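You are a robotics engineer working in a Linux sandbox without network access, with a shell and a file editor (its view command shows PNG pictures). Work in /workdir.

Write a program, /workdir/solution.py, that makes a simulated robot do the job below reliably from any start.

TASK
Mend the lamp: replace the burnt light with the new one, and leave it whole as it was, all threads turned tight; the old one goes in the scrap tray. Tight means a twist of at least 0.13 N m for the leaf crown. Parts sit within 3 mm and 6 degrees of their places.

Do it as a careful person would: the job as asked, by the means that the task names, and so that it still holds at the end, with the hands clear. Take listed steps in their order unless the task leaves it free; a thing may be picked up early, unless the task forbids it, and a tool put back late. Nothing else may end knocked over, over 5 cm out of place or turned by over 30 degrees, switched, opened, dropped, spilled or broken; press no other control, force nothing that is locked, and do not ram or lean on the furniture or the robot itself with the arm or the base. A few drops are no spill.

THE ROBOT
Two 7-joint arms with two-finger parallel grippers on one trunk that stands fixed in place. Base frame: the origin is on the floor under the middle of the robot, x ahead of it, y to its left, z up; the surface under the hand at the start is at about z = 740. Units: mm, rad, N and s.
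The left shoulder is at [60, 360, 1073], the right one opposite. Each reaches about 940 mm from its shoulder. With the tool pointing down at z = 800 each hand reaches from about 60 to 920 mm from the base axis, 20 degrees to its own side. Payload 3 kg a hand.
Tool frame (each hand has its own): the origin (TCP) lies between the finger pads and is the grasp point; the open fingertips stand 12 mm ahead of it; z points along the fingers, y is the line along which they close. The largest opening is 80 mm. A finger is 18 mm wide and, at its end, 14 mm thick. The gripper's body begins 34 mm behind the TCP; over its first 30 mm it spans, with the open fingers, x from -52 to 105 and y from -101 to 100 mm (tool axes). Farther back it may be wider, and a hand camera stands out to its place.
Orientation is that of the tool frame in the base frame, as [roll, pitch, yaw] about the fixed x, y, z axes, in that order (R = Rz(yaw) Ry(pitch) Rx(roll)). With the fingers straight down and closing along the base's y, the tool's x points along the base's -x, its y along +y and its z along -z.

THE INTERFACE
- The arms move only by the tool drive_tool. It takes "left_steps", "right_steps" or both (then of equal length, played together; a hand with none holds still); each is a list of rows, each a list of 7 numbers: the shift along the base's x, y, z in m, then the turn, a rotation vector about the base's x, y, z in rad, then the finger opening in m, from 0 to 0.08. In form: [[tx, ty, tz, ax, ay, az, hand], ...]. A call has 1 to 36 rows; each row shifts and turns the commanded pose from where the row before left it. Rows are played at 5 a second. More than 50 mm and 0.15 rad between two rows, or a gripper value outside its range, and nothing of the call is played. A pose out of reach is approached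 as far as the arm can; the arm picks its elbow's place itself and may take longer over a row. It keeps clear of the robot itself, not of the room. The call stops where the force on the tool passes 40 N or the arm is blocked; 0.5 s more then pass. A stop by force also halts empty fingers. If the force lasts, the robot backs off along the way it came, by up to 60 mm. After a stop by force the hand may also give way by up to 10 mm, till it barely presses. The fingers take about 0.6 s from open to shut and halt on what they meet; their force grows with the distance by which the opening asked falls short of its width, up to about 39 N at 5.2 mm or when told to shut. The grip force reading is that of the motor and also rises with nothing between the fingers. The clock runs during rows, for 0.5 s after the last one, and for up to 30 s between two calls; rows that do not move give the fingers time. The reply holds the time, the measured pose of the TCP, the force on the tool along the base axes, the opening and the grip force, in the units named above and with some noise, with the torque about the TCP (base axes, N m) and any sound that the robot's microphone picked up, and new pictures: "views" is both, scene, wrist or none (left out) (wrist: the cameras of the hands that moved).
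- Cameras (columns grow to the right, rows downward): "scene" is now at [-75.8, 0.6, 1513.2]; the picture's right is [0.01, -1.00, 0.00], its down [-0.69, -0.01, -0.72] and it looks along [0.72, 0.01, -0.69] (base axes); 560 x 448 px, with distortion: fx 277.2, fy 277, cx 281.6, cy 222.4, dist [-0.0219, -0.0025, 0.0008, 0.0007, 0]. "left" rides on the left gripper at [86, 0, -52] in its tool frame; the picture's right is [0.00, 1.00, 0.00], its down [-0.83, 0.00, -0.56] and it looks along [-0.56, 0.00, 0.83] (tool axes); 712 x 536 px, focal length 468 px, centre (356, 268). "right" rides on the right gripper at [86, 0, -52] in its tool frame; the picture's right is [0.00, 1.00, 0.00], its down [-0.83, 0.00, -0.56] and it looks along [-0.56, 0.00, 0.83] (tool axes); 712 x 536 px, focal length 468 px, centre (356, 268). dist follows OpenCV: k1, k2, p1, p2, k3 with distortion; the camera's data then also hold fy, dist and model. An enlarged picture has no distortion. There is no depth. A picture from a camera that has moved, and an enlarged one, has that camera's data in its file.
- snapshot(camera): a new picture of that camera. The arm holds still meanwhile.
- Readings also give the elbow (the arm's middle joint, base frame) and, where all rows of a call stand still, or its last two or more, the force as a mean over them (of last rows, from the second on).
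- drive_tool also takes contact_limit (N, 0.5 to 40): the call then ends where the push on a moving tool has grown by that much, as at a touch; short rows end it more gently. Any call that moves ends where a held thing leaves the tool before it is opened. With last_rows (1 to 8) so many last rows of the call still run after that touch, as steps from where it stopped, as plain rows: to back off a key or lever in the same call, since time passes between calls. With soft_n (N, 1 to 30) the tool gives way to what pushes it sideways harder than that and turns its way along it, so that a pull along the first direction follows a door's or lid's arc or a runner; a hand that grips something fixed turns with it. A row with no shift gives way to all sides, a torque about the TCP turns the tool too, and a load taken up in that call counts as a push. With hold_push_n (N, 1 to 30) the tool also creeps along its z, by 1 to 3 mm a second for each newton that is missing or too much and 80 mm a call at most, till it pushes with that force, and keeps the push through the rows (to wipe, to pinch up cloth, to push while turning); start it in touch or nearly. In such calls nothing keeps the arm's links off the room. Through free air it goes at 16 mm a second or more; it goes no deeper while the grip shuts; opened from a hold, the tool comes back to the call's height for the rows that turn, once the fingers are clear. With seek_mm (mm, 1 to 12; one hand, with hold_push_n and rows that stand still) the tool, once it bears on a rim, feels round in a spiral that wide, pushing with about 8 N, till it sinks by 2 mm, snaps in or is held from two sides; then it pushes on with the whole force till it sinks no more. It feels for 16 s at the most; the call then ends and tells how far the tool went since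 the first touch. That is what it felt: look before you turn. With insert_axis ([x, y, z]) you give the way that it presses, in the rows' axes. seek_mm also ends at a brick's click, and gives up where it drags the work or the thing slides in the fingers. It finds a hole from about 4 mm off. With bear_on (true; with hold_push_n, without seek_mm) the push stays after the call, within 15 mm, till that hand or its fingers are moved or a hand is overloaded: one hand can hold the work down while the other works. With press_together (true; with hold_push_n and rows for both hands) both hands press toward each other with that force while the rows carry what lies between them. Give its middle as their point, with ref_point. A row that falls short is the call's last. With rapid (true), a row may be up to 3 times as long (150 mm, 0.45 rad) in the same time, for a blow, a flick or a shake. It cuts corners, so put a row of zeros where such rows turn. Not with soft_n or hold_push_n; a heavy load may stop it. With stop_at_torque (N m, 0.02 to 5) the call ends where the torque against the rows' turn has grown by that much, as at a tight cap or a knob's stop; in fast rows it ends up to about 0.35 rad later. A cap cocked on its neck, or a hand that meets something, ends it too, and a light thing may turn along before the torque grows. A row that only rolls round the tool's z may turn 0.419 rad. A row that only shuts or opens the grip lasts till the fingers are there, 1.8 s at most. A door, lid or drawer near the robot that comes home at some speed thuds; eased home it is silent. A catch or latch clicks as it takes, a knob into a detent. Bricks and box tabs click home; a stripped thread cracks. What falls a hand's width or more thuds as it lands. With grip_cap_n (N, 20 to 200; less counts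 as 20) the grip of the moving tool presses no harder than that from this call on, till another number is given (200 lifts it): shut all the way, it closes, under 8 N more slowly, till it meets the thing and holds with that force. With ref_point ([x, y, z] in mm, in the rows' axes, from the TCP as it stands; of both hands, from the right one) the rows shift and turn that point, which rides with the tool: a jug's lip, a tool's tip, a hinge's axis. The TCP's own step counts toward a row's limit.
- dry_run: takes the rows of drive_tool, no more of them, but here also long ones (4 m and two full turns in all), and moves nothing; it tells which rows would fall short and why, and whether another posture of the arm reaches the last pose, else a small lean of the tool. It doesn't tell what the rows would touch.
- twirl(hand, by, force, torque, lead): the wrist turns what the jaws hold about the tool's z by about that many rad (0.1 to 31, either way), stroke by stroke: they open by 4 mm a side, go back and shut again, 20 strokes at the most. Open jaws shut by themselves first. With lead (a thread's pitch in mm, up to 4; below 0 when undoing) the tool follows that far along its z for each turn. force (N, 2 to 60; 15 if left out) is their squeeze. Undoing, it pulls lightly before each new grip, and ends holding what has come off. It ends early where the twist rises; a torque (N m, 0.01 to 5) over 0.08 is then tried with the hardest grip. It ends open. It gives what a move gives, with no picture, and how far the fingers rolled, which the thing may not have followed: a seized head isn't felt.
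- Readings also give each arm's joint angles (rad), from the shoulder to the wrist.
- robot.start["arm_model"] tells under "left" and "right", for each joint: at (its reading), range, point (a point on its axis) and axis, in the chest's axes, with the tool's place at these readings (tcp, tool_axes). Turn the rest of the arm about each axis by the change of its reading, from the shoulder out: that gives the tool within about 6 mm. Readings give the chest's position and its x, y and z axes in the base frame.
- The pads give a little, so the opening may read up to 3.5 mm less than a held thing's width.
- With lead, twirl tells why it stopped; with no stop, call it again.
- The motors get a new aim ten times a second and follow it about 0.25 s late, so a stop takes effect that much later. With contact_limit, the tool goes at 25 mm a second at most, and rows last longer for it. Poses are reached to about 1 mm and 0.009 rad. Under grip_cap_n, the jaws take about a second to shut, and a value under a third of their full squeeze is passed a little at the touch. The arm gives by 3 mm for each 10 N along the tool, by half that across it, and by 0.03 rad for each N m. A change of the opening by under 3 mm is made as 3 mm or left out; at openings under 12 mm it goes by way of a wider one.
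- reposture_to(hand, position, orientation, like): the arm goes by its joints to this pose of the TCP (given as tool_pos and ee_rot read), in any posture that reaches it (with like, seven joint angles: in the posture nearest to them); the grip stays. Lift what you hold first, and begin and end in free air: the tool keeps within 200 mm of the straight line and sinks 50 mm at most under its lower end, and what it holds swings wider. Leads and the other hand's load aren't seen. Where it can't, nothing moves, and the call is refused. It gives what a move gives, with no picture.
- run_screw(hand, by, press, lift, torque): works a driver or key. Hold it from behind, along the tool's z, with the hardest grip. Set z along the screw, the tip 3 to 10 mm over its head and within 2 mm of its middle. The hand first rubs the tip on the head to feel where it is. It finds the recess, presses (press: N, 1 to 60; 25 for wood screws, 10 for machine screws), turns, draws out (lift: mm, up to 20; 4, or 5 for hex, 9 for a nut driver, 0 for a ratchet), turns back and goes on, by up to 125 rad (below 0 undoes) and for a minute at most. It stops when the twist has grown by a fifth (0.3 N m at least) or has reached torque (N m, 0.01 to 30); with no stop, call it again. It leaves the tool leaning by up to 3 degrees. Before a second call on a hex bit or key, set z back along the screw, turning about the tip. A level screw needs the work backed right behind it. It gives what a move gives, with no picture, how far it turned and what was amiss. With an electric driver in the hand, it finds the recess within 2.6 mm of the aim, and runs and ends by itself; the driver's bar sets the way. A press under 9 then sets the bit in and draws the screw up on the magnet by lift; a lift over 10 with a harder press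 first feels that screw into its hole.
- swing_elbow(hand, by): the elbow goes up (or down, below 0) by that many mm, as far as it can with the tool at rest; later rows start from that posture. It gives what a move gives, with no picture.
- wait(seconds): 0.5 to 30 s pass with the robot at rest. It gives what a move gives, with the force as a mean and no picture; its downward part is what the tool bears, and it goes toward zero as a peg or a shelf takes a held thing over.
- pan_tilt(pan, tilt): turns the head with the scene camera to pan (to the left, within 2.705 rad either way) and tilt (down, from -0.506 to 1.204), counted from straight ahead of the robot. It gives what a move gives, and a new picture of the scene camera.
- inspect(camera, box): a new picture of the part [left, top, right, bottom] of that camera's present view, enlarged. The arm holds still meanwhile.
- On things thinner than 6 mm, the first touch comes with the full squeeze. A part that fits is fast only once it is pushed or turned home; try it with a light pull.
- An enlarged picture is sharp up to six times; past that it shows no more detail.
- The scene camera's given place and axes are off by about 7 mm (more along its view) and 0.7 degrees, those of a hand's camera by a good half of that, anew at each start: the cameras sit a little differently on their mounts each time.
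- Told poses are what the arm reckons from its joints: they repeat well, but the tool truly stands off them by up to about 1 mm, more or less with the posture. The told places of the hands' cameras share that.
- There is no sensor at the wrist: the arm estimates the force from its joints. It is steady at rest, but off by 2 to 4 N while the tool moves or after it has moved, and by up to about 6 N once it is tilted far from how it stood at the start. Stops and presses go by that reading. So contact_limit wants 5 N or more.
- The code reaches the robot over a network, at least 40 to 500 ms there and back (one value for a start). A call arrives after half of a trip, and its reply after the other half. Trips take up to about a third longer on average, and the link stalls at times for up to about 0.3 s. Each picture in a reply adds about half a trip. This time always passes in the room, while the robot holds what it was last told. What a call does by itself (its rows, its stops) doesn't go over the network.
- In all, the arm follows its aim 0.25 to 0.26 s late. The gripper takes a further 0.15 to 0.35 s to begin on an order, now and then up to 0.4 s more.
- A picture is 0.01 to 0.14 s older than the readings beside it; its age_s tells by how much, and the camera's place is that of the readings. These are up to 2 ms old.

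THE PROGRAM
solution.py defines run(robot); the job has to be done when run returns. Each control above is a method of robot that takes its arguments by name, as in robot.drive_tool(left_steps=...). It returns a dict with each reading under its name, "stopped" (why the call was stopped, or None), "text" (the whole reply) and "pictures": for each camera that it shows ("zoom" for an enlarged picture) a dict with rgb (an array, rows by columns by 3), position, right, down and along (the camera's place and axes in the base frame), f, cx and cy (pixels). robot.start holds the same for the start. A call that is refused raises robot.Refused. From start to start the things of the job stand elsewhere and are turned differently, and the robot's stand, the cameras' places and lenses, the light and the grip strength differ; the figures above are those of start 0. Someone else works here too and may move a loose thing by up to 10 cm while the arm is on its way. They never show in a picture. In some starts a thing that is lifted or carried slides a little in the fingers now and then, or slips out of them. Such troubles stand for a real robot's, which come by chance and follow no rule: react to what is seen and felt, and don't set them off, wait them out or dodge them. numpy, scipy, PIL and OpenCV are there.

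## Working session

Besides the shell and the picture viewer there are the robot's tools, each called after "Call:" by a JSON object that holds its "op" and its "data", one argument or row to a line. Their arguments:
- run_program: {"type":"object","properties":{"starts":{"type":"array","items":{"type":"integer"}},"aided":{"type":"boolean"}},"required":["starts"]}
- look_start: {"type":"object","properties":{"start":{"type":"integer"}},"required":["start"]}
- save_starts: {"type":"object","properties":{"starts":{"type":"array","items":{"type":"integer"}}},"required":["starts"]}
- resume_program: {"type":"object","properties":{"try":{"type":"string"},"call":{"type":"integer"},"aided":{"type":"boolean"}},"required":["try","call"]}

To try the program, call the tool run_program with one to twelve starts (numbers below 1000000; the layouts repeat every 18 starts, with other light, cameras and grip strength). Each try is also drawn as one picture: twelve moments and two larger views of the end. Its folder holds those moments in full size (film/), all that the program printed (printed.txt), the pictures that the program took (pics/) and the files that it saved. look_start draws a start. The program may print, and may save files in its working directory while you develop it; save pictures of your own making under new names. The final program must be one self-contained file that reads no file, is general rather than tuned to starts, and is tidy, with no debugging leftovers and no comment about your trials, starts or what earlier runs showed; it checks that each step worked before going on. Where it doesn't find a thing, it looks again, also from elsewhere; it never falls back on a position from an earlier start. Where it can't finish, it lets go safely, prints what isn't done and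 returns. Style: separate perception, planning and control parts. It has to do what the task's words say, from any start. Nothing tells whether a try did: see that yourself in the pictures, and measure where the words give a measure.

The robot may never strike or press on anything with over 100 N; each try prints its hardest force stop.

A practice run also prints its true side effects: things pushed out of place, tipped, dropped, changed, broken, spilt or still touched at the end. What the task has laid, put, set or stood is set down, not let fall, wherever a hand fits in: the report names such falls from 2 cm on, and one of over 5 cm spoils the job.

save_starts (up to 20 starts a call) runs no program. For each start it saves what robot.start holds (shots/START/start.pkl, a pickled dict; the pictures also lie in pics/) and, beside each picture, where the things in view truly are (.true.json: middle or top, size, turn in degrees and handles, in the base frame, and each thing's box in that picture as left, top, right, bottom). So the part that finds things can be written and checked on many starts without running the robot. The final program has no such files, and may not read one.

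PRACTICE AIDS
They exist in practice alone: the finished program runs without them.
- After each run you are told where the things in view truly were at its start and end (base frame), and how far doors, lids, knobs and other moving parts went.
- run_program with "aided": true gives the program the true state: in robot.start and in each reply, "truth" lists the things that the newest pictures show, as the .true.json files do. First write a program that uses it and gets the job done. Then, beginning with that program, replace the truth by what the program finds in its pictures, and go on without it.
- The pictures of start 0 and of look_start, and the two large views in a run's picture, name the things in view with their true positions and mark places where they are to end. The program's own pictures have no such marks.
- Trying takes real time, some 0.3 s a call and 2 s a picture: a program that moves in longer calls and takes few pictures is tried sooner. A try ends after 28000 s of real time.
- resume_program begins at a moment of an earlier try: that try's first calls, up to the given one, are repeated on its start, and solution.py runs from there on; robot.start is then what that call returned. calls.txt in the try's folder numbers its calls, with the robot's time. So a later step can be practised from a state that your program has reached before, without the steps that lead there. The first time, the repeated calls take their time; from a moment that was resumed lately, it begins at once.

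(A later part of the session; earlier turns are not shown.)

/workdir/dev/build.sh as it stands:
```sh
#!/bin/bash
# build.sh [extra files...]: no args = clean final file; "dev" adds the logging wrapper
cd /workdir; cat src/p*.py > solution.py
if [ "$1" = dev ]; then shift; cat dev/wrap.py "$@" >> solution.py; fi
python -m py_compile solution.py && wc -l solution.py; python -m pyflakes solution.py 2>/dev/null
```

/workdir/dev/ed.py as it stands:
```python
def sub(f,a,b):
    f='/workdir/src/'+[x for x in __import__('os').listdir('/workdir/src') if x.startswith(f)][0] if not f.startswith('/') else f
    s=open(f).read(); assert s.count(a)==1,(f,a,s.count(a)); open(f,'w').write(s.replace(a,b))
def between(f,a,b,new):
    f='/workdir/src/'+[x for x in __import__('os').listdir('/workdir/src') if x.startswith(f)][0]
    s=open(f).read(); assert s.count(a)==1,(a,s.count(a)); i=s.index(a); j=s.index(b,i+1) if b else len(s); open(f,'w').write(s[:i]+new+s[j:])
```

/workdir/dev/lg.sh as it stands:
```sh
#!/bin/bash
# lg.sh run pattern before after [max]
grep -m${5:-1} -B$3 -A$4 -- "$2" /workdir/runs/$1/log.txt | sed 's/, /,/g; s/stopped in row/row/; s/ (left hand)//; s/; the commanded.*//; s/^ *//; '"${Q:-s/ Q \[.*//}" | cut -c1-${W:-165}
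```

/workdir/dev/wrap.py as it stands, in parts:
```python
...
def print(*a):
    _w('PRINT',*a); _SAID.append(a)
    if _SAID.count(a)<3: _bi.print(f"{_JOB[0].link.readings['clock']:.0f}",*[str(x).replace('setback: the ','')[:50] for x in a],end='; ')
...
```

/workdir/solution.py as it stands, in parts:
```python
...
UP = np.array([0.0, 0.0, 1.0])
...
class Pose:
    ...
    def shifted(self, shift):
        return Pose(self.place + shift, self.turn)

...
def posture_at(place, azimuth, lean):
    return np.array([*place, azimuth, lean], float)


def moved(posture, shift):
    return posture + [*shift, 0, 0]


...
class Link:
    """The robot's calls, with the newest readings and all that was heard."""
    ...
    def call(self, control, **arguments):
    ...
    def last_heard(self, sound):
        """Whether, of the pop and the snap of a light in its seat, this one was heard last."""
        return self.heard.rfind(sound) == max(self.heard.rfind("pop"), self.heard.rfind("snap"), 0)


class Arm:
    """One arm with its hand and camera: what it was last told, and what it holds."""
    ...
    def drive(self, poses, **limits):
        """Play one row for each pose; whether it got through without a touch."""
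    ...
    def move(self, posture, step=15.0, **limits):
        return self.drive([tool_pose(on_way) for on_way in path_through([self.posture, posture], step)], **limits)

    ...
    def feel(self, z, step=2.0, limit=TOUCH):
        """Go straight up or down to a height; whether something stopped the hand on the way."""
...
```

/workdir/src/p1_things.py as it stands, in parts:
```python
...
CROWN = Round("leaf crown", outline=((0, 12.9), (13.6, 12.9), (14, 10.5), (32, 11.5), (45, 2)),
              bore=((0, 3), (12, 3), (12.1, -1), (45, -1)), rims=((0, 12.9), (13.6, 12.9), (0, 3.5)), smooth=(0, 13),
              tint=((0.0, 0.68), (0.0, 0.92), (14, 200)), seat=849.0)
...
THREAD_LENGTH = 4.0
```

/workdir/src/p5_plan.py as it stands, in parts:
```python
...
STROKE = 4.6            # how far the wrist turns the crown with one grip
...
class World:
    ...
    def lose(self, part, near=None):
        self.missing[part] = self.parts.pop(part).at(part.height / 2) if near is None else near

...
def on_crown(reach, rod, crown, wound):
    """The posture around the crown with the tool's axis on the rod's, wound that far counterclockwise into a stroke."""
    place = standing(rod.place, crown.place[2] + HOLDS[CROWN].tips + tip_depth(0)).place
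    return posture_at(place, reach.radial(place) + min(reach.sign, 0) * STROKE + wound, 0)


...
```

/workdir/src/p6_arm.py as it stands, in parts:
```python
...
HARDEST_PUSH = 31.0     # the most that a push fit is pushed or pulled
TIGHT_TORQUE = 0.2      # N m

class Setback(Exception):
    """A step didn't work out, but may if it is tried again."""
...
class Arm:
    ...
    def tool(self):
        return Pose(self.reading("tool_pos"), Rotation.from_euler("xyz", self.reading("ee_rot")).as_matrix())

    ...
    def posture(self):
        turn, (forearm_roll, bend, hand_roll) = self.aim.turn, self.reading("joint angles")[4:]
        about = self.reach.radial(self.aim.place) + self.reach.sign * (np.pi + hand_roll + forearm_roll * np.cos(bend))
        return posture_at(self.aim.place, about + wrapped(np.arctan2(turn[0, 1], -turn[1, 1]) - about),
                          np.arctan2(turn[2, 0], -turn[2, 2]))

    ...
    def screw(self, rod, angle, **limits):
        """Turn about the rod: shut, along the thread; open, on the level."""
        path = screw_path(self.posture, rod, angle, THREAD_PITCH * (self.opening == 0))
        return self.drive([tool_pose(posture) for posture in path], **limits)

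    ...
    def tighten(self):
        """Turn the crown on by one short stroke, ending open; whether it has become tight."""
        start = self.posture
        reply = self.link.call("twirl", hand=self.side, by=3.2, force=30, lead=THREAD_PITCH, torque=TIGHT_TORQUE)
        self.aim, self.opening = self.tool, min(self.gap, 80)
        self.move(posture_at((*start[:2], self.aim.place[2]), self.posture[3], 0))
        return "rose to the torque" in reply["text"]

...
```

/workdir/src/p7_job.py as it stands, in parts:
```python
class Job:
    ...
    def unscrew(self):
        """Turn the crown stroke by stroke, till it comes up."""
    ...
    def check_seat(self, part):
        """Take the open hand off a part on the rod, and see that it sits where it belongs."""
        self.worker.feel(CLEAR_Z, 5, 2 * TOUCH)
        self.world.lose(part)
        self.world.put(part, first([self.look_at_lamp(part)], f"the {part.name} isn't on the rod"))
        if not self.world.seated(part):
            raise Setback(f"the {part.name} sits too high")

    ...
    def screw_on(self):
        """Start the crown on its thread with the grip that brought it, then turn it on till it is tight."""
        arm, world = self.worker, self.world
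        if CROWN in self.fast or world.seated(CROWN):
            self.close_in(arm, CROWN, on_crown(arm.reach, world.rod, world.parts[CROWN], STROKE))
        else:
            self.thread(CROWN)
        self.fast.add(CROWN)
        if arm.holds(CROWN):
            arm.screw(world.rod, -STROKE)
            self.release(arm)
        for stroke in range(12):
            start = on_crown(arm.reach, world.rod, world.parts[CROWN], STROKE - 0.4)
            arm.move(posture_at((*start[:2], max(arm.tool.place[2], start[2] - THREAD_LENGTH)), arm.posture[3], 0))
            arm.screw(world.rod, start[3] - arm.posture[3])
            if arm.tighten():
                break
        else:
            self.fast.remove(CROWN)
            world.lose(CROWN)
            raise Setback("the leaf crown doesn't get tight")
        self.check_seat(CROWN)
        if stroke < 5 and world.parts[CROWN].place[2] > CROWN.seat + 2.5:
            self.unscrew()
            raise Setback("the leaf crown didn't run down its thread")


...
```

Call:
{"op": "resume_program", "data": {
  "try": "014_start29",
  "call": 449
}}

```text
start 29: the program ran to its end; ended at 833 s after 46 calls; force stops 0; side effects: pine crown is still touched; picture: runs/016_start29/film.png
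truly, at the start (base frame, mm): citrine shade middle [785.0, 10.0, 804.0], turned -90.0 degrees; brass collar middle [785.0, 10.0, 842.0], turned -90.0 degrees; new light middle [654.0, -220.0, 748.0], turned -146.0 degrees; leaf crown middle [785.0, 10.0, 871.0], turned -90.0 degrees; scrap tray top [807.0, -127.0, 744.0], turned -109.0 degrees
truly, at the end (base frame, mm): citrine shade middle [785.0, 9.0, 804.0], turned -89.0 degrees; brass collar middle [785.0, 10.0, 842.0], turned -89.0 degrees; leaf crown middle [785.0, 10.0, 872.0], turned 99.0 degrees; burnt light middle [809.0, -128.0, 752.0], turned -34.0 degrees; scrap tray top [807.0, -127.0, 744.0], turned -109.0 degrees; marble lamp foot middle [785.0, 10.0, 800.0], turned -89.0 degrees; scrap tray middle [807.0, -127.0, 751.0], turned -109.0 degrees; pineapple lamp leaflet middle [1024.0, 23.0, 873.0], turned -88.0 degrees
cw [(0.0, 0.02), (-0.007, 0.14), (-0.028, -0.03), (-0.035, 0.06), (-0.045, 0.02), (-0.058, 0.0), (-0.073, -0.06), (-0.082, -0.04), (-0.098, 0.01), (-0.105, 0.0), (-0.122, 0.02), (-0.129, 0.06), (-0.14, 0.13), (-0.155, 0.11)]
ccw [(-0.16, -0.01), (-0.148, 0.0), (-0.136, -0.06), (-0.124, -0.12), (-0.11, -0.07), (-0.101, -0.12), (-0.091, -0.18), (-0.073, -0.13), (-0.066, -0.17), (-0.054, -0.2), (-0.038, -0.15), (-0.03, -0.12), (-0.013, -0.03), (-0.007, -0.11), (0.011, -0.21), (0.016, -0.23), (0.035, -0.13), (0.043, -0.13), (0.056, -0.15), (0.066, -0.18), (0.153, -0.06), (0.23, -0.03), (0.305, -0.09), (0.387, -0.04), (0.471, -0.02), (0.55, -0.08), (0.63, 0.01), (0.707, -0.09), (0.794, -0.03), (0.869, 0.05)]
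```

```bash
cat > /workdir/dev/x3.py <<'E'


def run(robot):
    link=Link(robot); link.readings['pictures']={'left':None,'right':None}
    a=Arm(link,'left'); a.opening=a.gap; start=a.posture
    def tr():
        t=link.call('snapshot',camera='scene')['truth']
        return {x['name'][:6]:[v for k,v in x.items() if 'turn' in k or 'yaw' in k or k=='foot_top_z'] for x in t if x['name'] in('leaf crown','marble lamp foot','brass collar')}
    print(tr())
    for tq in (0.05,0.1,0.13,0.16,0.2,0.25,0.3,0.4,0.5,0.7,1.0,1.5):
        r=link.call('twirl',hand='left',by=3.2,force=30,lead=1.0,torque=tq)
        a.aim,a.opening=a.tool,a.gap
        a.move(posture_at((*start[:2],a.aim.place[2]),start[3],0))
        print(tq,[l[:60] for l in r['text'].split('\n') if l.startswith(('fingers','strokes','stopped','heard'))],tr())
        if 'crack' in link.heard: break
E
cd /workdir; cat src/p*.py dev/x3.py > solution.py
```

```text
(no output)
```

Call:
{"op": "resume_program", "data": {
  "try": "014_start29",
  "call": 447,
  "aided": true
}}

```text
start 29: the program ran to its end; ended at 898 s after 37 calls; force stops 0; side effects: pine crown is still touched; picture: runs/017_start29/film.png
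truly, at the start (base frame, mm): citrine shade middle [785.0, 10.0, 804.0], turned -90.0 degrees; brass collar middle [785.0, 10.0, 842.0], turned -90.0 degrees; new light middle [654.0, -220.0, 748.0], turned -146.0 degrees; leaf crown middle [785.0, 10.0, 871.0], turned -90.0 degrees; scrap tray top [807.0, -127.0, 744.0], turned -109.0 degrees
truly, at the end (base frame, mm): citrine shade middle [783.0, 8.0, 806.0], turned -90.0 degrees; brass collar middle [781.0, 7.0, 844.0], turned -90.0 degrees; leaf crown middle [781.0, 7.0, 874.0], turned 28.0 degrees; burnt light middle [809.0, -128.0, 752.0], turned -34.0 degrees; scrap tray top [807.0, -127.0, 744.0], turned -109.0 degrees; marble lamp foot middle [783.0, 8.0, 802.0], turned -90.0 degrees; scrap tray middle [807.0, -127.0, 751.0], turned -109.0 degrees; pineapple lamp leaflet middle [1024.0, 23.0, 873.0], turned -88.0 degrees
1.0, [740.0, 859.0]]}
0.05 ['fingers rolled: 1.117', 'strokes: 3', 'stopped: the twist at the wrist rose to the torque asked for'] {'brass ': [-90.0, [835.0, 849.0]], 'leaf c': [56.0, [849.0, 894.0]], 'marble': [-90.0, [740.0, 859.0]]}
0.1 ['fingers rolled: 0.035', 'strokes: 2', 'stopped: the twist at the wrist rose to the torque asked for'] {'brass ': [-91.0, [835.0, 849.0]], 'leaf c': [44.0, [849.0, 894.0]], 'marble': [-91.0, [740.0, 859.0]]}
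0.13 ['fingers rolled: 0.0', 'strokes: 0', 'stopped: the wrist has no room to roll'] {'brass ': [-91.0, [835.0, 849.0]], 'leaf c': [44.0, [849.0, 894.0]], 'marble': [-91.0, [740.0, 859.0]]}
0.16 ['fingers rolled: 0.035', 'strokes: 2', 'stopped: the twist at the wrist rose to the torque asked for'] {'brass ': [-89.0, [835.0, 849.0]], 'leaf c': [28.0, [849.0, 894.0]], 'marble': [-89.0, [740.0, 859.0]]}
0.2 ['fingers rolled: 0.017', 'strokes: 2', 'stopped: the twist at the wrist rose to the torque asked for'] {'brass ': [-91.0, [835.0, 849.0]], 'leaf c': [21.0, [849.0, 894.0]], 'marble': [-91.0, [740.0, 859.0]]}
0.25 ['fingers rolled: 0.0', 'strokes: 2', 'stopped: the twist at the wrist rose to the torque asked for'] {'brass ': [-91.0, [835.0, 849.0]], 'leaf c': [19.0, [849.0, 894.0]], 'marble': [-91.0, [740.0, 859.0]]}
0.3 ['fingers rolled: 0.017', 'strokes: 2', 'stopped: the twist at the wrist rose to the torque asked for'] {'brass ': [-89.0, [835.0, 849.0]], 'leaf c': [21.0, [849.0, 894.0]], 'marble': [-89.0, [740.0, 859.0]]}
0.4 ['fingers rolled: 0.017', 'strokes: 2', 'stopped: the twist at the wrist rose to the torque asked for'] {'brass ': [-90.0, [835.0, 849.0]], 'leaf c': [20.0, [849.0, 894.0]], 'marble': [-90.0, [740.0, 859.0]]}
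0.5 ['fingers rolled: 0.035', 'strokes: 2', 'stopped: the twist at the wrist rose to the torque asked for'] {'brass ': [-90.0, [835.0, 849.0]], 'leaf c': [20.0, [849.0, 894.0]], 'marble': [-90.0, [740.0, 859.0]]}
0.7 ['fingers rolled: 0.349', 'strokes: 3', 'stopped: the arm has no room for the strokes'] {'brass ': [-90.0, [835.0, 849.0]], 'leaf c': [20.0, [849.0, 894.0]], 'marble': [-90.0, [740.0, 859.0]]}
1.0 ['fingers rolled: 0.454', 'strokes: 3', 'stopped: the arm has no room for the strokes'] {'brass ': [-90.0, [836.0, 852.0]], 'leaf c': [28.0, [851.0, 897.0]], 'marble': [-90.0, [740.0, 864.0]]}
1.5 ['fingers rolled: 0.0', 'strokes: 0', 'stopped: the wrist has no room to roll'] {'brass ': [-90.0, [836.0, 852.0]], 'leaf c': [28.0, [851.0, 897.0]], 'marble': [-90.0, [740.0, 864.0]]}
```

```bash
cd /workdir/dev && python - <<'E'
from ed import *
sub('p6','TIGHT_TORQUE = 0.2      # N m','TIGHT_TORQUE = 0.35     # N m; well over what is needed, as the arm feels a twist only roughly')
sub('p6','''ending open; whether it has become tight."""''','''ending open; whether the twist rose to the tight one."""''')
between('p7','''        for stroke in range(12):
            start = on_crown''','''

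def run(robot)''','''        stops = []
        while stops[-2:] != [True, True]:
            if len(stops) == 14:
                self.fast.remove(CROWN)
                world.lose(CROWN)
                raise Setback("the leaf crown doesn't get tight")
            start = on_crown(arm.reach, world.rod, world.parts[CROWN], STROKE - 0.4)
            arm.move(posture_at((*start[:2], max(arm.tool.place[2], start[2] - THREAD_LENGTH)), arm.posture[3], 0))
            arm.screw(world.rod, start[3] - arm.posture[3])
            stops.append(arm.tighten())
        self.check_seat(CROWN)
        if stops.count(False) < 5 and world.parts[CROWN].place[2] > CROWN.seat + 2.5:
            self.unscrew()
            raise Setback("the leaf crown didn't run down its thread")
''')
sub('p7','''then turn it on till it is tight."""''','''then turn it on till it is tight twice in a row."""''')
E
cd /workdir; dev/build.sh dev
```

```text
1856 solution.py
```

Call:
{"op": "run_program", "data": {
  "starts": [19,26,27,28,30,31,32,33,35,36,37,47],
  "aided": true
}}

```text
start 19: the program ran to its end; ended at 826 s after 448 calls; force stops 1, the hardest at 40 N; side effects: none; picture: runs/018_start19/film.png
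truly, at the start (base frame, mm): citrine shade middle [635.0, 10.0, 804.0], turned -90.0 degrees; brass collar middle [635.0, 10.0, 842.0], turned -90.0 degrees; new light middle [669.0, -133.0, 748.0], turned 95.0 degrees; leaf crown middle [635.0, 10.0, 871.0], turned -90.0 degrees; scrap tray top [625.0, -240.0, 744.0], turned -90.0 degrees; marble lamp foot middle [635.0, 10.0, 800.0], turned -90.0 degrees; scrap tray middle [625.0, -240.0, 751.0], turned -90.0 degrees
truly, at the end (base frame, mm): citrine shade middle [635.0, 11.0, 804.0], turned -86.0 degrees; brass collar middle [635.0, 10.0, 842.0], turned -90.0 degrees; leaf crown middle [635.0, 10.0, 871.0], turned 12.0 degrees; burnt light middle [626.0, -240.0, 752.0], turned -32.0 degrees; scrap tray top [625.0, -241.0, 744.0], turned -90.0 degrees
316 setback: stopped in row 2 (right hand): the force ; 820 done: the lamp is mended;

start 26: the program ran to its end; ended at 450 s after 270 calls; force stops 1, the hardest at 40 N; side effects: none; picture: runs/018_start26/film.png
truly, at the start (base frame, mm): citrine shade middle [635.0, 160.0, 804.0], turned -90.0 degrees; brass collar middle [635.0, 160.0, 842.0], turned -90.0 degrees; new light middle [675.0, 40.0, 748.0], turned -130.0 degrees; leaf crown middle [635.0, 160.0, 871.0], turned -90.0 degrees; scrap tray top [598.0, -68.0, 744.0], turned 178.0 degrees; scrap tray middle [598.0, -68.0, 751.0], turned 178.0 degrees; marble lamp foot middle [635.0, 160.0, 800.0], turned -90.0 degrees
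truly, at the end (base frame, mm): frosted diffuser middle [634.0, 428.0, 770.0], turned -64.0 degrees; citrine shade middle [706.0, 308.0, 776.0], turned -76.0 degrees; brass collar middle [514.0, 44.0, 747.0], turned -106.0 degrees; new light middle [675.0, 40.0, 748.0], turned -130.0 degrees; leaf crown middle [560.0, 308.0, 762.0], turned 162.0 degrees; burnt light middle [754.0, 452.0, 748.0], turned 25.0 degrees; scrap tray top [598.0, -68.0, 744.0], turned 178.0 degrees
321 setback: stopped in row 4 (right hand): the force ; 349 left hand finds no free way; 353 left hand finds no free way; 408 not done: put the burnt light in the scrap tray; fit the new;

start 27: the program ran to its end; ended at 612 s after 384 calls; force stops 0; side effects: none; picture: runs/018_start27/film.png
truly, at the start (base frame, mm): citrine shade middle [735.0, 110.0, 804.0], turned -90.0 degrees; brass collar middle [735.0, 110.0, 842.0], turned -90.0 degrees; new light middle [821.0, 6.0, 748.0], turned -62.0 degrees; leaf crown middle [735.0, 110.0, 871.0], turned -90.0 degrees; scrap tray top [704.0, -53.0, 744.0], turned -88.0 degrees; scrap tray middle [704.0, -53.0, 751.0], turned -88.0 degrees
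truly, at the end (base frame, mm): citrine shade middle [735.0, 111.0, 804.0], turned -90.0 degrees; brass collar middle [735.0, 110.0, 842.0], turned -91.0 degrees; leaf crown middle [735.0, 110.0, 871.0], turned 16.0 degrees; burnt light middle [703.0, -52.0, 752.0], turned -30.0 degrees; scrap tray top [704.0, -53.0, 744.0], turned -88.0 degrees
607 done: the lamp is mended;

start 28: the program ran to its end; ended at 791 s after 392 calls; force stops 0; side effects: none; picture: runs/018_start28/film.png
truly, at the start (base frame, mm): citrine shade middle [785.0, 160.0, 804.0], turned -90.0 degrees; brass collar middle [785.0, 160.0, 842.0], turned -90.0 degrees; new light middle [835.0, 42.0, 748.0], turned -44.0 degrees; leaf crown middle [785.0, 160.0, 871.0], turned -90.0 degrees; scrap tray top [676.0, -25.0, 744.0], turned -130.0 degrees; scrap tray middle [676.0, -25.0, 751.0], turned -130.0 degrees
truly, at the end (base frame, mm): citrine shade middle [786.0, 160.0, 804.0], turned -90.0 degrees; brass collar middle [786.0, 160.0, 842.0], turned -91.0 degrees; leaf crown middle [785.0, 160.0, 871.0], turned 21.0 degrees; burnt light middle [677.0, -25.0, 752.0], turned -44.0 degrees; scrap tray top [676.0, -25.0, 744.0], turned -130.0 degrees
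785 done: the lamp is mended;

start 30: the program ran to its end; ended at 650 s after 397 calls; force stops 0; side effects: none; picture: runs/018_start30/film.png
truly, at the start (base frame, mm): citrine shade middle [735.0, 60.0, 804.0], turned -90.0 degrees; brass collar middle [735.0, 60.0, 842.0], turned -90.0 degrees; new light middle [714.0, -68.0, 748.0], turned -120.0 degrees; leaf crown middle [735.0, 60.0, 871.0], turned -90.0 degrees; scrap tray top [669.0, -157.0, 744.0], turned -1.0 degrees; scrap tray middle [669.0, -157.0, 751.0], turned -1.0 degrees
truly, at the end (base frame, mm): citrine shade middle [736.0, 60.0, 804.0], turned -92.0 degrees; brass collar middle [736.0, 60.0, 842.0], turned -91.0 degrees; leaf crown middle [735.0, 60.0, 871.0], turned 18.0 degrees; burnt light middle [670.0, -156.0, 752.0], turned -44.0 degrees; scrap tray top [669.0, -158.0, 744.0], turned -1.0 degrees
355 frosted diffuser isn't where it was; 644 done: the lamp is mended;

start 31: the program ran to its end; ended at 711 s after 395 calls; force stops 0; side effects: none; picture: runs/018_start31/film.png
truly, at the start (base frame, mm): citrine shade middle [635.0, 160.0, 804.0], turned -90.0 degrees; brass collar middle [635.0, 160.0, 842.0], turned -90.0 degrees; new light middle [687.0, 60.0, 748.0], turned 112.0 degrees; leaf crown middle [635.0, 160.0, 871.0], turned -90.0 degrees; scrap tray top [508.0, 22.0, 744.0], turned 142.0 degrees; marble lamp foot middle [635.0, 160.0, 800.0], turned -90.0 degrees; scrap tray middle [508.0, 22.0, 751.0], turned 142.0 degrees
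truly, at the end (base frame, mm): citrine shade middle [635.0, 160.0, 804.0], turned -91.0 degrees; brass collar middle [635.0, 160.0, 842.0], turned -91.0 degrees; leaf crown middle [635.0, 160.0, 871.0], turned 16.0 degrees; burnt light middle [508.0, 22.0, 752.0], turned 63.0 degrees; scrap tray top [508.0, 22.0, 744.0], turned 142.0 degrees
404 frosted diffuser isn't where it was; 706 done: the lamp is mended;

start 32: the program ran to its end; ended at 752 s after 445 calls; force stops 0; side effects: none; picture: runs/018_start32/film.png
truly, at the start (base frame, mm): citrine shade middle [785.0, 60.0, 804.0], turned -90.0 degrees; brass collar middle [785.0, 60.0, 842.0], turned -90.0 degrees; new light middle [659.0, -77.0, 748.0], turned 96.0 degrees; leaf crown middle [785.0, 60.0, 871.0], turned -90.0 degrees; scrap tray top [775.0, -190.0, 744.0], turned -90.0 degrees; scrap tray middle [775.0, -190.0, 751.0], turned -90.0 degrees; marble lamp foot middle [785.0, 60.0, 800.0], turned -90.0 degrees
truly, at the end (base frame, mm): citrine shade middle [785.0, 60.0, 804.0], turned -92.0 degrees; brass collar middle [785.0, 60.0, 842.0], turned -92.0 degrees; leaf crown middle [785.0, 60.0, 871.0], turned 15.0 degrees; burnt light middle [766.0, -180.0, 752.0], turned -146.0 degrees; scrap tray top [775.0, -190.0, 744.0], turned -90.0 degrees
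317 burnt light slipped out of the hand; 746 done: the lamp is mended;

start 33: the program ran to its end; ended at 626 s after 367 calls; force stops 0; side effects: none; picture: runs/018_start33/film.png
truly, at the start (base frame, mm): citrine shade middle [785.0, 160.0, 804.0], turned -90.0 degrees; brass collar middle [785.0, 160.0, 842.0], turned -90.0 degrees; new light middle [656.0, 30.0, 748.0], turned 108.0 degrees; leaf crown middle [785.0, 160.0, 871.0], turned -90.0 degrees; scrap tray top [824.0, -50.0, 744.0], turned 124.0 degrees; marble lamp foot middle [785.0, 160.0, 800.0], turned -90.0 degrees
truly, at the end (base frame, mm): citrine shade middle [785.0, 161.0, 804.0], turned -89.0 degrees; brass collar middle [785.0, 160.0, 842.0], turned -91.0 degrees; leaf crown middle [785.0, 160.0, 871.0], turned 21.0 degrees; burnt light middle [824.0, -50.0, 752.0], turned -41.0 degrees; scrap tray top [825.0, -51.0, 744.0], turned 124.0 degrees
621 done: the lamp is mended;

start 35: the program ran to its end; ended at 613 s after 361 calls; force stops 0; side effects: none; picture: runs/018_start35/film.png
truly, at the start (base frame, mm): citrine shade middle [685.0, 110.0, 804.0], turned -90.0 degrees; brass collar middle [685.0, 110.0, 842.0], turned -90.0 degrees; new light middle [667.0, -126.0, 748.0], turned -78.0 degrees; leaf crown middle [685.0, 110.0, 871.0], turned -90.0 degrees; scrap tray top [750.0, -18.0, 744.0], turned -11.0 degrees; scrap tray middle [750.0, -18.0, 751.0], turned -11.0 degrees; marble lamp foot middle [685.0, 110.0, 800.0], turned -90.0 degrees
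truly, at the end (base frame, mm): citrine shade middle [684.0, 110.0, 804.0], turned -91.0 degrees; brass collar middle [685.0, 110.0, 842.0], turned -91.0 degrees; leaf crown middle [685.0, 110.0, 871.0], turned 18.0 degrees; burnt light middle [738.0, -15.0, 752.0], turned 74.0 degrees; scrap tray top [749.0, -17.0, 744.0], turned -11.0 degrees
608 done: the lamp is mended;

start 36: the program ran to its end; ended at 674 s after 385 calls; force stops 0; side effects: none; picture: runs/018_start36/film.png
truly, at the start (base frame, mm): citrine shade middle [735.0, 210.0, 804.0], turned -90.0 degrees; brass collar middle [735.0, 210.0, 842.0], turned -90.0 degrees; new light middle [622.0, 158.0, 748.0], turned 0.0 degrees; leaf crown middle [735.0, 210.0, 871.0], turned -90.0 degrees; scrap tray top [725.0, -40.0, 744.0], turned -90.0 degrees; scrap tray middle [725.0, -40.0, 751.0], turned -90.0 degrees; marble lamp foot middle [735.0, 210.0, 800.0], turned -90.0 degrees
truly, at the end (base frame, mm): citrine shade middle [735.0, 209.0, 804.0], turned -91.0 degrees; brass collar middle [735.0, 210.0, 842.0], turned -90.0 degrees; leaf crown middle [735.0, 210.0, 871.0], turned 24.0 degrees; burnt light middle [726.0, -40.0, 752.0], turned -12.0 degrees; scrap tray top [725.0, -40.0, 744.0], turned -90.0 degrees
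669 done: the lamp is mended;

start 37: the program ran to its end; ended at 736 s after 468 calls; force stops 0; side effects: none; picture: runs/018_start37/film.png
truly, at the start (base frame, mm): citrine shade middle [635.0, 10.0, 804.0], turned -90.0 degrees; brass collar middle [635.0, 10.0, 842.0], turned -90.0 degrees; new light middle [669.0, -133.0, 748.0], turned 95.0 degrees; leaf crown middle [635.0, 10.0, 871.0], turned -90.0 degrees; scrap tray top [625.0, -240.0, 744.0], turned -90.0 degrees; scrap tray middle [625.0, -240.0, 751.0], turned -90.0 degrees; marble lamp foot middle [635.0, 10.0, 800.0], turned -90.0 degrees
truly, at the end (base frame, mm): citrine shade middle [635.0, 8.0, 804.0], turned -88.0 degrees; brass collar middle [636.0, 9.0, 842.0], turned -88.0 degrees; leaf crown middle [635.0, 10.0, 871.0], turned 19.0 degrees; burnt light middle [626.0, -233.0, 752.0], turned -91.0 degrees; scrap tray top [625.0, -241.0, 744.0], turned -90.0 degrees
294 burnt light took something along; 328 burnt light took something along; 439 frosted diffuser isn't where it was; 731 done: the lamp is mended;

start 47: the program ran to its end; ended at 617 s after 363 calls; force stops 0; side effects: none; picture: runs/018_start47/film.png
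truly, at the start (base frame, mm): citrine shade middle [785.0, 10.0, 804.0], turned -90.0 degrees; brass collar middle [785.0, 10.0, 842.0], turned -90.0 degrees; new light middle [654.0, -220.0, 748.0], turned -146.0 degrees; leaf crown middle [785.0, 10.0, 871.0], turned -90.0 degrees; scrap tray top [807.0, -127.0, 744.0], turned -109.0 degrees; marble lamp foot middle [785.0, 10.0, 800.0], turned -90.0 degrees
truly, at the end (base frame, mm): citrine shade middle [786.0, 9.0, 804.0], turned -89.0 degrees; brass collar middle [785.0, 9.0, 842.0], turned -89.0 degrees; leaf crown middle [785.0, 10.0, 871.0], turned 21.0 degrees; burnt light middle [799.0, -124.0, 752.0], turned -28.0 degrees; scrap tray top [808.0, -128.0, 744.0], turned -109.0 degrees
611 done: the lamp is mended;
```

```bash
cd /workdir; W=200 dev/lg.sh 018_start19 "PRINT" 22 0 | cut -c1-175; echo; W=175 dev/lg.sh 018_start26 "PRINT" 20 0
```

```text
#161 273 l close_in>feel [635.8,13.5,785.2] -1.65 0.721 e [0.5,0.5,0.0] F [0.9,0.2,2.1] Mz -0.13 g 45.6 
#162 274 l close_in>centre [635.7,13.3,785.1] -1.65 0.721 e [0.6,0.6,-0.1] F [1.0,0.3,1.3] Mz -0.13 g 45.6 
#163 276 l grasp>set_opening [635.8,13.3,785.1] -1.65 0.721 e [0.7,0.6,-0.1] F [1.1,0.1,1.5] Mz -0.13 g 26.6 
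#165 284 r pick>pull_light [583.3,-14.2,790.2] 1.4 0.802 e [-0.0,0.5,-0.6] F [-0.4,1.6,-0.2] Mz -0.1 g 80.0 
#166 286 r pull_light>feel [583.6,-14.3,783.3] 1.4 0.803 e [0.3,0.4,8.5] F [0.8,0.4,1.6] Mz 0.03 g 80.0 row 6 (right hand): TOUCH
#167 288 r pull_light>feel [584.2,-14.1,783.1] 1.4 0.805 e [0.9,0.6,8.3] F [-0.2,0.2,0.3] Mz -0.03 g 80.0 row 4 (right hand): TOUCH
#168 289 r pull_light>strain [583.5,-15.1,782.7] 1.4 0.806 e [0.2,-0.4,1.1] F [1.7,0.8,3.2] Mz 0.12 g 80.0 
#169 290 r pull_light>strain [584.0,-14.7,782.5] 1.4 0.808 e [0.7,-0.0,2.4] F [0.6,0.7,7.9] Mz 0.04 g 80.0 
#170 292 r pull_light>strain [583.9,-14.6,782.5] 1.4 0.808 e [0.6,0.1,3.9] F [0.0,1.3,8.1] Mz -0.01 g 80.0 
#171 293 r pull_light>strain [584.9,-14.7,782.4] 1.4 0.801 e [1.6,-0.0,5.3] F [0.7,1.3,11.2] Mz 0.02 g 80.0 
#172 295 r pull_light>strain [584.7,-14.3,782.3] 1.4 0.803 e [1.4,0.4,6.7] F [1.3,1.2,12.1] Mz 0.05 g 80.0 
#173 296 r pull_light>strain [585.2,-14.5,782.1] 1.4 0.803 e [1.9,0.2,8.0] F [0.0,1.3,15.8] Mz -0.05 g 80.0 
#174 298 r pull_light>strain [585.5,-14.2,781.5] 1.4 0.806 e [2.2,0.5,8.9] F [-0.9,1.4,19.5] Mz -0.1 g 80.0 
#175 299 r pull_light>strain [585.9,-14.1,781.4] 1.4 0.805 e [2.6,0.6,10.3] F [0.2,1.4,20.8] Mz 0.0 g 80.0 
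#176 300 r pull_light>strain [586.4,-14.2,781.2] 1.4 0.807 e [3.1,0.5,11.6] F [-0.4,1.2,22.8] Mz -0.04 g 80.0 
#177 302 r pull_light>strain [586.5,-13.7,781.3] 1.4 0.807 e [3.2,1.0,13.2] F [-0.1,2.1,0.5] Mz 0.01 g 80.0 stops so far: 1,the hardest at 40 N | row 2 (right hand): the force
#178 303 l pick>pull_light [635.7,13.8,784.9] -1.65 0.721 e [0.4,0.8,-0.3] F [1.1,0.0,1.6] Mz -0.08 g 26.6 stops so far: 1,the hardest at 40 N
#179 304 l release>ease [635.7,13.8,784.9] -1.65 0.721 e [0.4,0.8,0.0] F [0.9,-0.3,1.6] Mz -0.08 g 26.6 stops so far: 1,the hardest at 40 N
#180 305 l release>set_opening [636.5,13.7,784.5] -1.65 0.721 e [1.2,0.7,-0.4] F [1.5,-1.7,1.8] Mz -0.13 g 45.6 stops so far: 1,the hardest at 40 N
#181 306 r pick>pull_light [587.0,-13.9,791.1] 1.4 0.808 e [0.5,-0.2,-0.3] F [-0.7,0.9,-1.4] Mz -0.01 g 80.0 stops so far: 1,the hardest at 40 N
#182 308 r pick>pull_light [574.9,-82.7,841.0] 1.4 0.808 e [0.0,-0.0,-0.4] F [0.2,2.1,-0.4] Mz 0.01 g 80.0 stops so far: 1,the hardest at 40 N
#184 316 r go_home>travel [400.4,-500.7,1089.5] -1.2 0.0 e [0.4,-0.7,-0.5] F [1.9,0.9,0.1] Mz -0.05 g 80.0 stops so far: 1,the hardest at 40 N
PRINT setback: row 2 (right hand): the force on the tool passed its limit at 40 N (the readings are from after the stop)

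#159 286 l grasp>set_opening [635.0,162.2,785.4] -1.92 0.726 e [-0.6,-0.3,0.2] F [-1.7,-1.0,0.7] Mz 0.2 g 26.2 
#161 293 r pick>pull_light [577.7,167.9,790.8] 0.81 0.797 e [-0.0,0.0,-0.0] F [0.0,-1.4,2.9] Mz 0.14 g 80.1 
#162 295 r pull_light>feel [577.8,168.7,783.6] 0.81 0.798 e [0.1,0.8,8.8] F [0.4,-1.7,3.2] Mz 0.17 g 80.1 row 6 (right hand): TOUCH
#163 297 r pull_light>feel [578.6,168.6,783.8] 0.81 0.798 e [0.9,0.7,9.0] F [-1.2,-1.7,4.3] Mz -0.01 g 80.1 row 4 (right hand): TOUCH
#164 298 r pull_light>strain [578.5,168.5,783.7] 0.81 0.799 e [0.8,0.6,1.6] F [-1.7,-1.5,6.8] Mz 0.11 g 80.1 
#165 300 r pull_light>strain [578.0,168.6,783.4] 0.81 0.801 e [0.3,0.7,2.8] F [-1.6,-1.9,8.3] Mz 0.12 g 80.1 
#166 301 r pull_light>strain [578.6,168.7,783.3] 0.81 0.803 e [0.9,0.8,4.2] F [-1.3,-1.3,10.0] Mz 0.04 g 80.1 
#167 303 r pull_light>strain [578.7,168.5,783.1] 0.81 0.805 e [1.0,0.6,5.5] F [-1.3,-1.3,13.7] Mz 0.02 g 80.1 
#168 304 r pull_light>strain [578.8,168.9,783.0] 0.81 0.806 e [1.1,1.0,6.9] F [-1.4,-1.2,15.6] Mz -0.01 g 80.1 
#169 306 r pull_light>strain [579.0,168.5,782.8] 0.81 0.806 e [1.3,0.6,8.2] F [-1.2,-1.3,17.6] Mz -0.04 g 80.1 
#170 307 r pull_light>strain [579.6,168.5,782.4] 0.81 0.808 e [1.9,0.6,9.3] F [-0.1,-1.5,20.5] Mz 0.04 g 80.1 
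#171 308 r pull_light>strain [579.9,169.5,782.3] 0.81 0.81 e [2.2,1.6,10.7] F [0.7,-1.2,21.3] Mz 0.09 g 80.1 
#172 310 r pull_light>strain [580.3,169.3,782.2] 0.81 0.812 e [2.6,1.4,12.1] F [0.6,-1.3,23.1] Mz 0.1 g 80.1 
#173 312 r pull_light>strain [580.2,169.2,782.0] 0.81 0.814 e [2.5,1.3,13.4] F [0.5,-1.1,26.4] Mz 0.08 g 80.1 
#174 313 r pull_light>strain [580.0,169.5,781.9] 0.82 0.823 e [2.3,1.6,14.8] F [0.4,-0.2,29.4] Mz 0.02 g 80.1 
#175 314 r pull_light>strain [580.0,169.9,781.8] 0.82 0.825 e [2.3,2.0,16.2] F [0.2,-0.8,32.7] Mz -0.04 g 80.1 
#176 316 l pull_light>strain [635.1,162.4,785.0] -1.91 0.726 e [-0.5,-0.1,-1.7] F [2.2,-0.7,-3.6] Mz 0.27 g 26.2 
#177 318 l pull_light>strain [635.1,162.4,785.0] -1.91 0.726 e [-0.5,-0.1,-3.2] F [3.0,-1.0,-5.8] Mz 0.29 g 26.2 
#178 319 l pull_light>strain [634.7,162.1,790.8] -1.92 0.726 e [-0.9,-0.4,1.1] F [-0.9,-1.5,-1.2] Mz -0.02 g 26.2 heard: pop
#179 321 r pick>pull_light [578.6,167.8,782.2] 0.82 0.816 e [0.9,-0.1,-9.6] F [1.6,-0.1,4.0] Mz 0.19 g 80.1 stops so far: 1,the hardest at 40 N | row 4 (right hand): the force
PRINT setback: row 4 (right hand): the force on the tool passed its limit at 40 N (the readings are from after the stop)
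```

```bash
cd /workdir; W=150 dev/lg.sh 018_start26 "PRINT" 0 22 | sed 's/stops so far.*//'; echo; W=160 dev/lg.sh 018_start37 "PRINT" 26 0
```

```text
PRINT setback: row 4 (right hand): the force on the tool passed its limit at 40 N (the readings are from after the stop)
#180 324 r recover>feel [578.1,168.9,829.7] 0.82 0.815 e [-0.5,1.1,-85.3] F [-0.6,-0.6,2.0] Mz 0.12 g 80.1 
#181 326 r recover>feel [578.5,168.1,836.8] 0.82 0.815 e [-0.1,0.3,-78.2] F [2.2,-0.1,1.4] Mz 0.26 g 80.1 
#182 328 r recover>feel [578.7,168.1,842.7] 0.82 0.813 e [0.1,0.3,-72.3] F [-0.5,-1.2,2.2] Mz -0.04 g 80.1 
#183 332 r recover>feel [577.3,169.5,914.7] 0.82 0.811 e [-1.3,1.7,-0.3] F [-2.0,1.0,-1.5] Mz 0.07 g 79.8 
#184 333 l scrap>lift [636.4,162.6,810.7] -1.92 0.722 e [1.0,0.7,8.5] F [2.5,-1.8,-4.3] Mz -0.03 g 26.2 
#185 337 l lift>feel [636.6,162.1,866.7] -1.93 0.735 e [1.2,0.2,-22.7] F [-1.7,-1.3,-0.8] Mz 0.02 g 26.2 
#186 339 l lift>feel [636.4,163.2,873.4] -1.93 0.734 e [1.0,1.3,-16.0] F [-1.0,-0.9,-2.6] Mz -0.24 g 26.2 
#187 340 l lift>feel [636.5,163.5,879.6] -1.93 0.731 e [1.1,1.6,-9.8] F [-0.3,-0.2,-0.4] Mz -0.18 g 26.2 
#188 342 l lift>feel [635.9,162.8,889.3] -1.93 0.73 e [0.5,0.9,-0.1] F [-1.2,-1.5,0.3] Mz 0.12 g 26.2 
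#189 PIC 28 scrap>lift>look_in_hand>look
SEE pose_in_hand burnt light [633.6,160.8,871.5] tilt 4.1  ERR [-0.9,0.6] z 871.0 tilt 4 ag [0.67] 0.4s
SEE sight_foot lamp foot [634.0,160.9,740.0] tilt 0.0  ERR [-1.0,-0.1] z 740.0 tilt 0 ag [] 0.0s
#190 346 l travel>untwist [635.7,162.7,1020.7] -1.93 0.726 e [0.3,0.8,0.7] F [1.0,-0.3,0.6] Mz -0.08 g 26.2 
#191 349 l travel>untwist [636.3,165.2,1018.8] -1.93 0.726 e [0.9,3.3,-1.2] F [-0.8,5.0,-5.8] Mz -0.08 g 26.2 
PRINT setback: the left hand finds no free way
#192 352 l travel>untwist [636.0,163.1,1022.6] -1.92 0.728 e [-0.3,-2.1,2.6] F [0.7,0.0,-0.3] Mz -0.11 g 26.2 
#193 353 l travel>untwist [636.5,162.8,1022.4] -1.92 0.728 e [0.2,-2.4,2.4] F [1.2,-1.5,-1.0] Mz -0.08 g 26.2 
DRY left left hand would fall short: row 8,9,10,11,12,13,14,15,16,17,18 (row 8: the arm would meet the other arm; short by 24.0 mm and 0.244 rad; anot
DRY left left hand would fall short: row 8,9,10,11,12,13,14,15,16,17,18,19 (row 8: the arm would meet the other arm; short by 8.0 mm and 0.087 rad; an
DRY left left hand would fall short: row 9,10,11,12,13,14,15,16,17,18,19 (row 9: the arm would meet the other arm; short by 24.0 mm and 0.244 rad; ano
PRINT setback: the left hand finds no free way
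DRY left left hand would fall short: row 8,9,10,11,12,13,14,15,16,17,18 (row 8: the arm would meet the other arm; short by 24.0 mm and 0.244 rad; anot

#171 246 r pull_light>strain [584.1,-14.8,782.6] 1.4 0.803 e [0.9,0.4,3.0] F [-1.5,-1.3,6.9] Mz 0.01 g 79.9 
#172 247 r pull_light>strain [584.3,-14.7,782.4] 1.4 0.804 e [1.1,0.5,4.3] F [-1.3,-1.3,8.6] Mz -0.07 g 79.9 
#173 248 r pull_light>strain [585.1,-14.2,782.1] 1.4 0.806 e [1.9,1.0,5.5] F [-1.5,-1.8,11.5] Mz -0.07 g 79.9 
#174 250 r pull_light>strain [585.2,-14.7,781.9] 1.41 0.806 e [2.0,0.5,6.8] F [-1.0,-1.6,13.4] Mz 0.0 g 79.9 
#175 251 r pull_light>strain [585.5,-14.3,781.7] 1.41 0.806 e [2.3,0.9,8.1] F [-0.5,-1.7,15.6] Mz -0.04 g 79.9 
#176 252 r pull_light>strain [585.9,-14.0,781.4] 1.4 0.809 e [2.7,1.2,9.3] F [0.3,-2.2,19.5] Mz 0.06 g 79.9 
#177 253 r pull_light>strain [586.2,-14.4,781.3] 1.4 0.811 e [3.0,0.8,10.7] F [0.5,-1.4,21.2] Mz 0.05 g 79.9 
#178 254 r pull_light>strain [586.4,-14.3,781.1] 1.4 0.811 e [3.2,0.9,12.0] F [0.8,-1.3,23.8] Mz 0.11 g 79.9 
#179 255 r pull_light>strain [586.6,-14.4,780.8] 1.41 0.811 e [3.4,0.8,13.2] F [1.5,-1.2,28.1] Mz 0.12 g 79.9 heard: pop
#180 257 r pick>pull_light [582.7,-15.3,790.4] 1.4 0.801 e [-0.5,-0.1,-0.4] F [-0.8,0.2,0.7] Mz 0.02 g 79.9 
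#181 259 r pick>pull_light [570.9,-84.0,841.3] 1.4 0.801 e [-0.6,0.3,0.5] F [0.7,-2.7,-0.6] Mz -0.01 g 79.9 
#183 266 r go_home>travel [399.5,-499.6,1090.1] -1.2 0.002 e [-0.5,0.4,0.1] F [0.3,1.1,-0.4] Mz 0.22 g 79.9 heard: snap
#184 266 l scrap>lift [635.0,12.0,785.2] -1.65 0.716 e [-0.3,-0.3,-1.1] F [1.5,-2.7,-2.7] Mz 0.18 g 26.4 
#185 271 l lift>feel [634.7,12.4,889.2] -1.65 0.716 e [-0.6,0.1,-0.0] F [0.6,-3.4,-8.7] Mz -0.03 g 26.7 
#186 PIC 29 scrap>lift>look_in_hand>look
SEE pose_in_hand burnt light [634.4,9.7,871.9] tilt 0.1  ERR [0.4,-0.2] z 872.0 tilt 1 ag [0.42] 0.4s
SEE sight_foot lamp foot None ag [] 0.0s
#187 277 l lift>feel [635.3,12.6,785.3] -1.65 0.717 e [-0.0,0.3,0.0] F [0.8,-3.6,-7.3] Mz 0.05 g 26.7 
#188 278 l release>ease [635.3,12.6,785.3] -1.65 0.717 e [-0.0,0.3,-0.0] F [0.7,-3.9,-7.5] Mz 0.04 g 26.7 
#189 279 l release>set_opening [635.3,12.5,785.5] -1.65 0.709 e [-0.0,0.2,0.2] F [0.6,-4.7,-0.5] Mz -0.08 g 45.5 
#190 285 l lift>feel [635.1,12.3,914.6] -1.65 0.709 e [-0.2,-0.0,-0.4] F [3.0,-3.3,-1.6] Mz -0.28 g 45.5 
#192 293 l views_of>travel [600.6,84.5,906.8] 0.04 0.625 e [-0.1,0.4,0.2] F [0.1,-1.5,-0.8] Mz -0.13 g 45.5 
#193 294 l views_of>travel [597.1,92.2,905.4] -0.46 0.616 e [0.2,0.2,-0.3] F [1.4,-3.2,-0.9] Mz -0.1 g 45.5 
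#194 PIC 30 scrap>lift>look_at_lamp>views_of>look
SEE sight_foot lamp foot [635.3,9.4,740.0] tilt 0.0  ERR [0.3,-0.6] z 740.0 tilt 0 ag [] 0.1s
SEE find_on_rod burnt light [635.2,9.8,769.7] tilt 0.0  ERR [0.2,-0.2] z 768.0 tilt 0 ag [0.74] 0.1s
PRINT setback: the burnt light took something along
```

```bash
cat > /workdir/dev/x4.py <<'E'


def run(robot):
    link=Link(robot); link.readings['pictures']={'left':None,'right':None}
    w=Arm(link,'left'); w.opening=0; h=Arm(link,'right')
    def st(t):
        r=link.readings
        print(t,round(r['clock'],1),r['right_tool_pos'],r['right_wrist_force'],r['left_tool_pos'],r['left_wrist_force'],[l[:110] for l in r['text'].split('\n') if not any(k in l for k in('tool_pos','ee_rot','wrist_force','moment','finger_gap','grip_force','joint angles','elbow','chest','head pan','clock','joints allow','mean force'))])
    st('start')
    h.feel(h.posture[2]-16); st('touch')
    for n in (15,25):
        h.drive([h.aim]*10,hold_push_n=n,bear_on=True,insert_axis=[0,0,-1]); st(f'push{n}')
        h.drive([h.aim]*10,hold_push_n=n,bear_on=True,insert_axis=[0,0,-1]); st(f'push{n}')
    p=link.call('inspect',camera='scene',box=[220,150,340,250])['pictures']['zoom']['rgb']; cv2.imwrite('z.png',p[...,::-1])
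    for k in range(8):
        w.drive([w.aim.shifted(1.5*UP)]*3); st('pull')
        if link.last_heard('pop'): break
    h.aim=h.tool
    h.move(moved(h.posture,10*UP),4); st('up')
E
cd /workdir; cat src/p*.py dev/x4.py > solution.py
```

```text
(no output)
```

Call:
{"op": "resume_program", "data": {
  "try": "018_start19",
  "call": 165
}}

```text
start 19: the program ran to its end; ended at 305 s after 11 calls; force stops 0; side effects: pine foot is still touched; pine burnt is still touched; picture: runs/019_start19/film.png
truly, at the start (base frame, mm): citrine shade middle [635.0, 10.0, 804.0], turned -90.0 degrees; brass collar middle [635.0, 10.0, 842.0], turned -90.0 degrees; new light middle [669.0, -133.0, 748.0], turned 95.0 degrees; leaf crown middle [635.0, 10.0, 871.0], turned -90.0 degrees; scrap tray top [625.0, -240.0, 744.0], turned -90.0 degrees; marble lamp foot middle [635.0, 10.0, 800.0], turned -90.0 degrees; scrap tray middle [625.0, -240.0, 751.0], turned -90.0 degrees
truly, at the end (base frame, mm): citrine shade middle [706.0, 164.0, 776.0], turned -75.0 degrees; brass collar middle [490.0, 92.0, 747.0], turned -91.0 degrees; leaf crown middle [538.0, -124.0, 762.0], turned 134.0 degrees; burnt light middle [635.0, 10.0, 782.0], turned -90.0 degrees; scrap tray top [625.0, -240.0, 744.0], turned -90.0 degrees; marble lamp foot middle [635.0, 11.0, 800.0], turned -90.0 degrees; scrap tray middle [625.0, -240.0, 751.0], turned -90.0 degrees; pineapple lamp leaflet middle [962.0, -42.0, 873.0], turned -91.0 degrees
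start 283.9 [583.1, -13.9, 790.3] [-0.4, 1.6, -0.2] [635.7, 13.3, 785.2] [0.7, -0.7, 1.1] []
touch 287.6 [583.7, -14.6, 783.0] [-0.2, -0.1, 0.4] [635.7, 13.3, 785.2] [0.7, -0.5, 1.2] ['stopped in row 4 (right hand): the force on the tool changed by as much as was asked; the commanded pose now l']
push15 290.4 [585.1, -13.8, 781.9] [0.8, 1.5, 15.0] [635.7, 13.3, 785.2] [1.8, -0.4, 1.1] ['right_still pressing with: 15']
push15 293.2 [585.4, -13.9, 781.9] [0.7, 1.7, 16.1] [635.7, 13.3, 785.2] [1.6, -0.2, 1.1] ['right_still pressing with: 15']
push25 296.1 [586.3, -14.1, 781.2] [1.4, 1.2, 24.4] [635.7, 13.8, 785.1] [2.6, 1.1, 1.1] ['right_still pressing with: 25']
push25 298.9 [586.1, -14.2, 781.1] [1.7, 1.6, 24.5] [635.5, 13.8, 785.1] [2.8, 0.9, 1.2] ['right_still pressing with: 25']
pull 300.8 [586.8, -14.1, 781.2] [0.2, 1.5, 26.3] [635.3, 13.7, 785.0] [3.3, 0.7, -2.5] ['right_still pressing with: 25']
pull 302.2 [586.7, -14.1, 781.1] [0.4, 1.9, 24.4] [635.2, 13.7, 785.0] [-0.5, 1.4, -7.2] ['right_still pressing with: 25']
pull 303.6 [586.6, -14.1, 781.2] [1.3, 1.3, 24.9] [635.8, 13.1, 790.8] [-0.8, 1.1, -0.5] ['right_still pressing with: 25', 'heard: pop']
up 305.0 [584.6, -14.5, 784.1] [1.2, 2.4, 10.7] [635.8, 13.0, 791.0] [-1.6, 0.6, 2.2] []
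```

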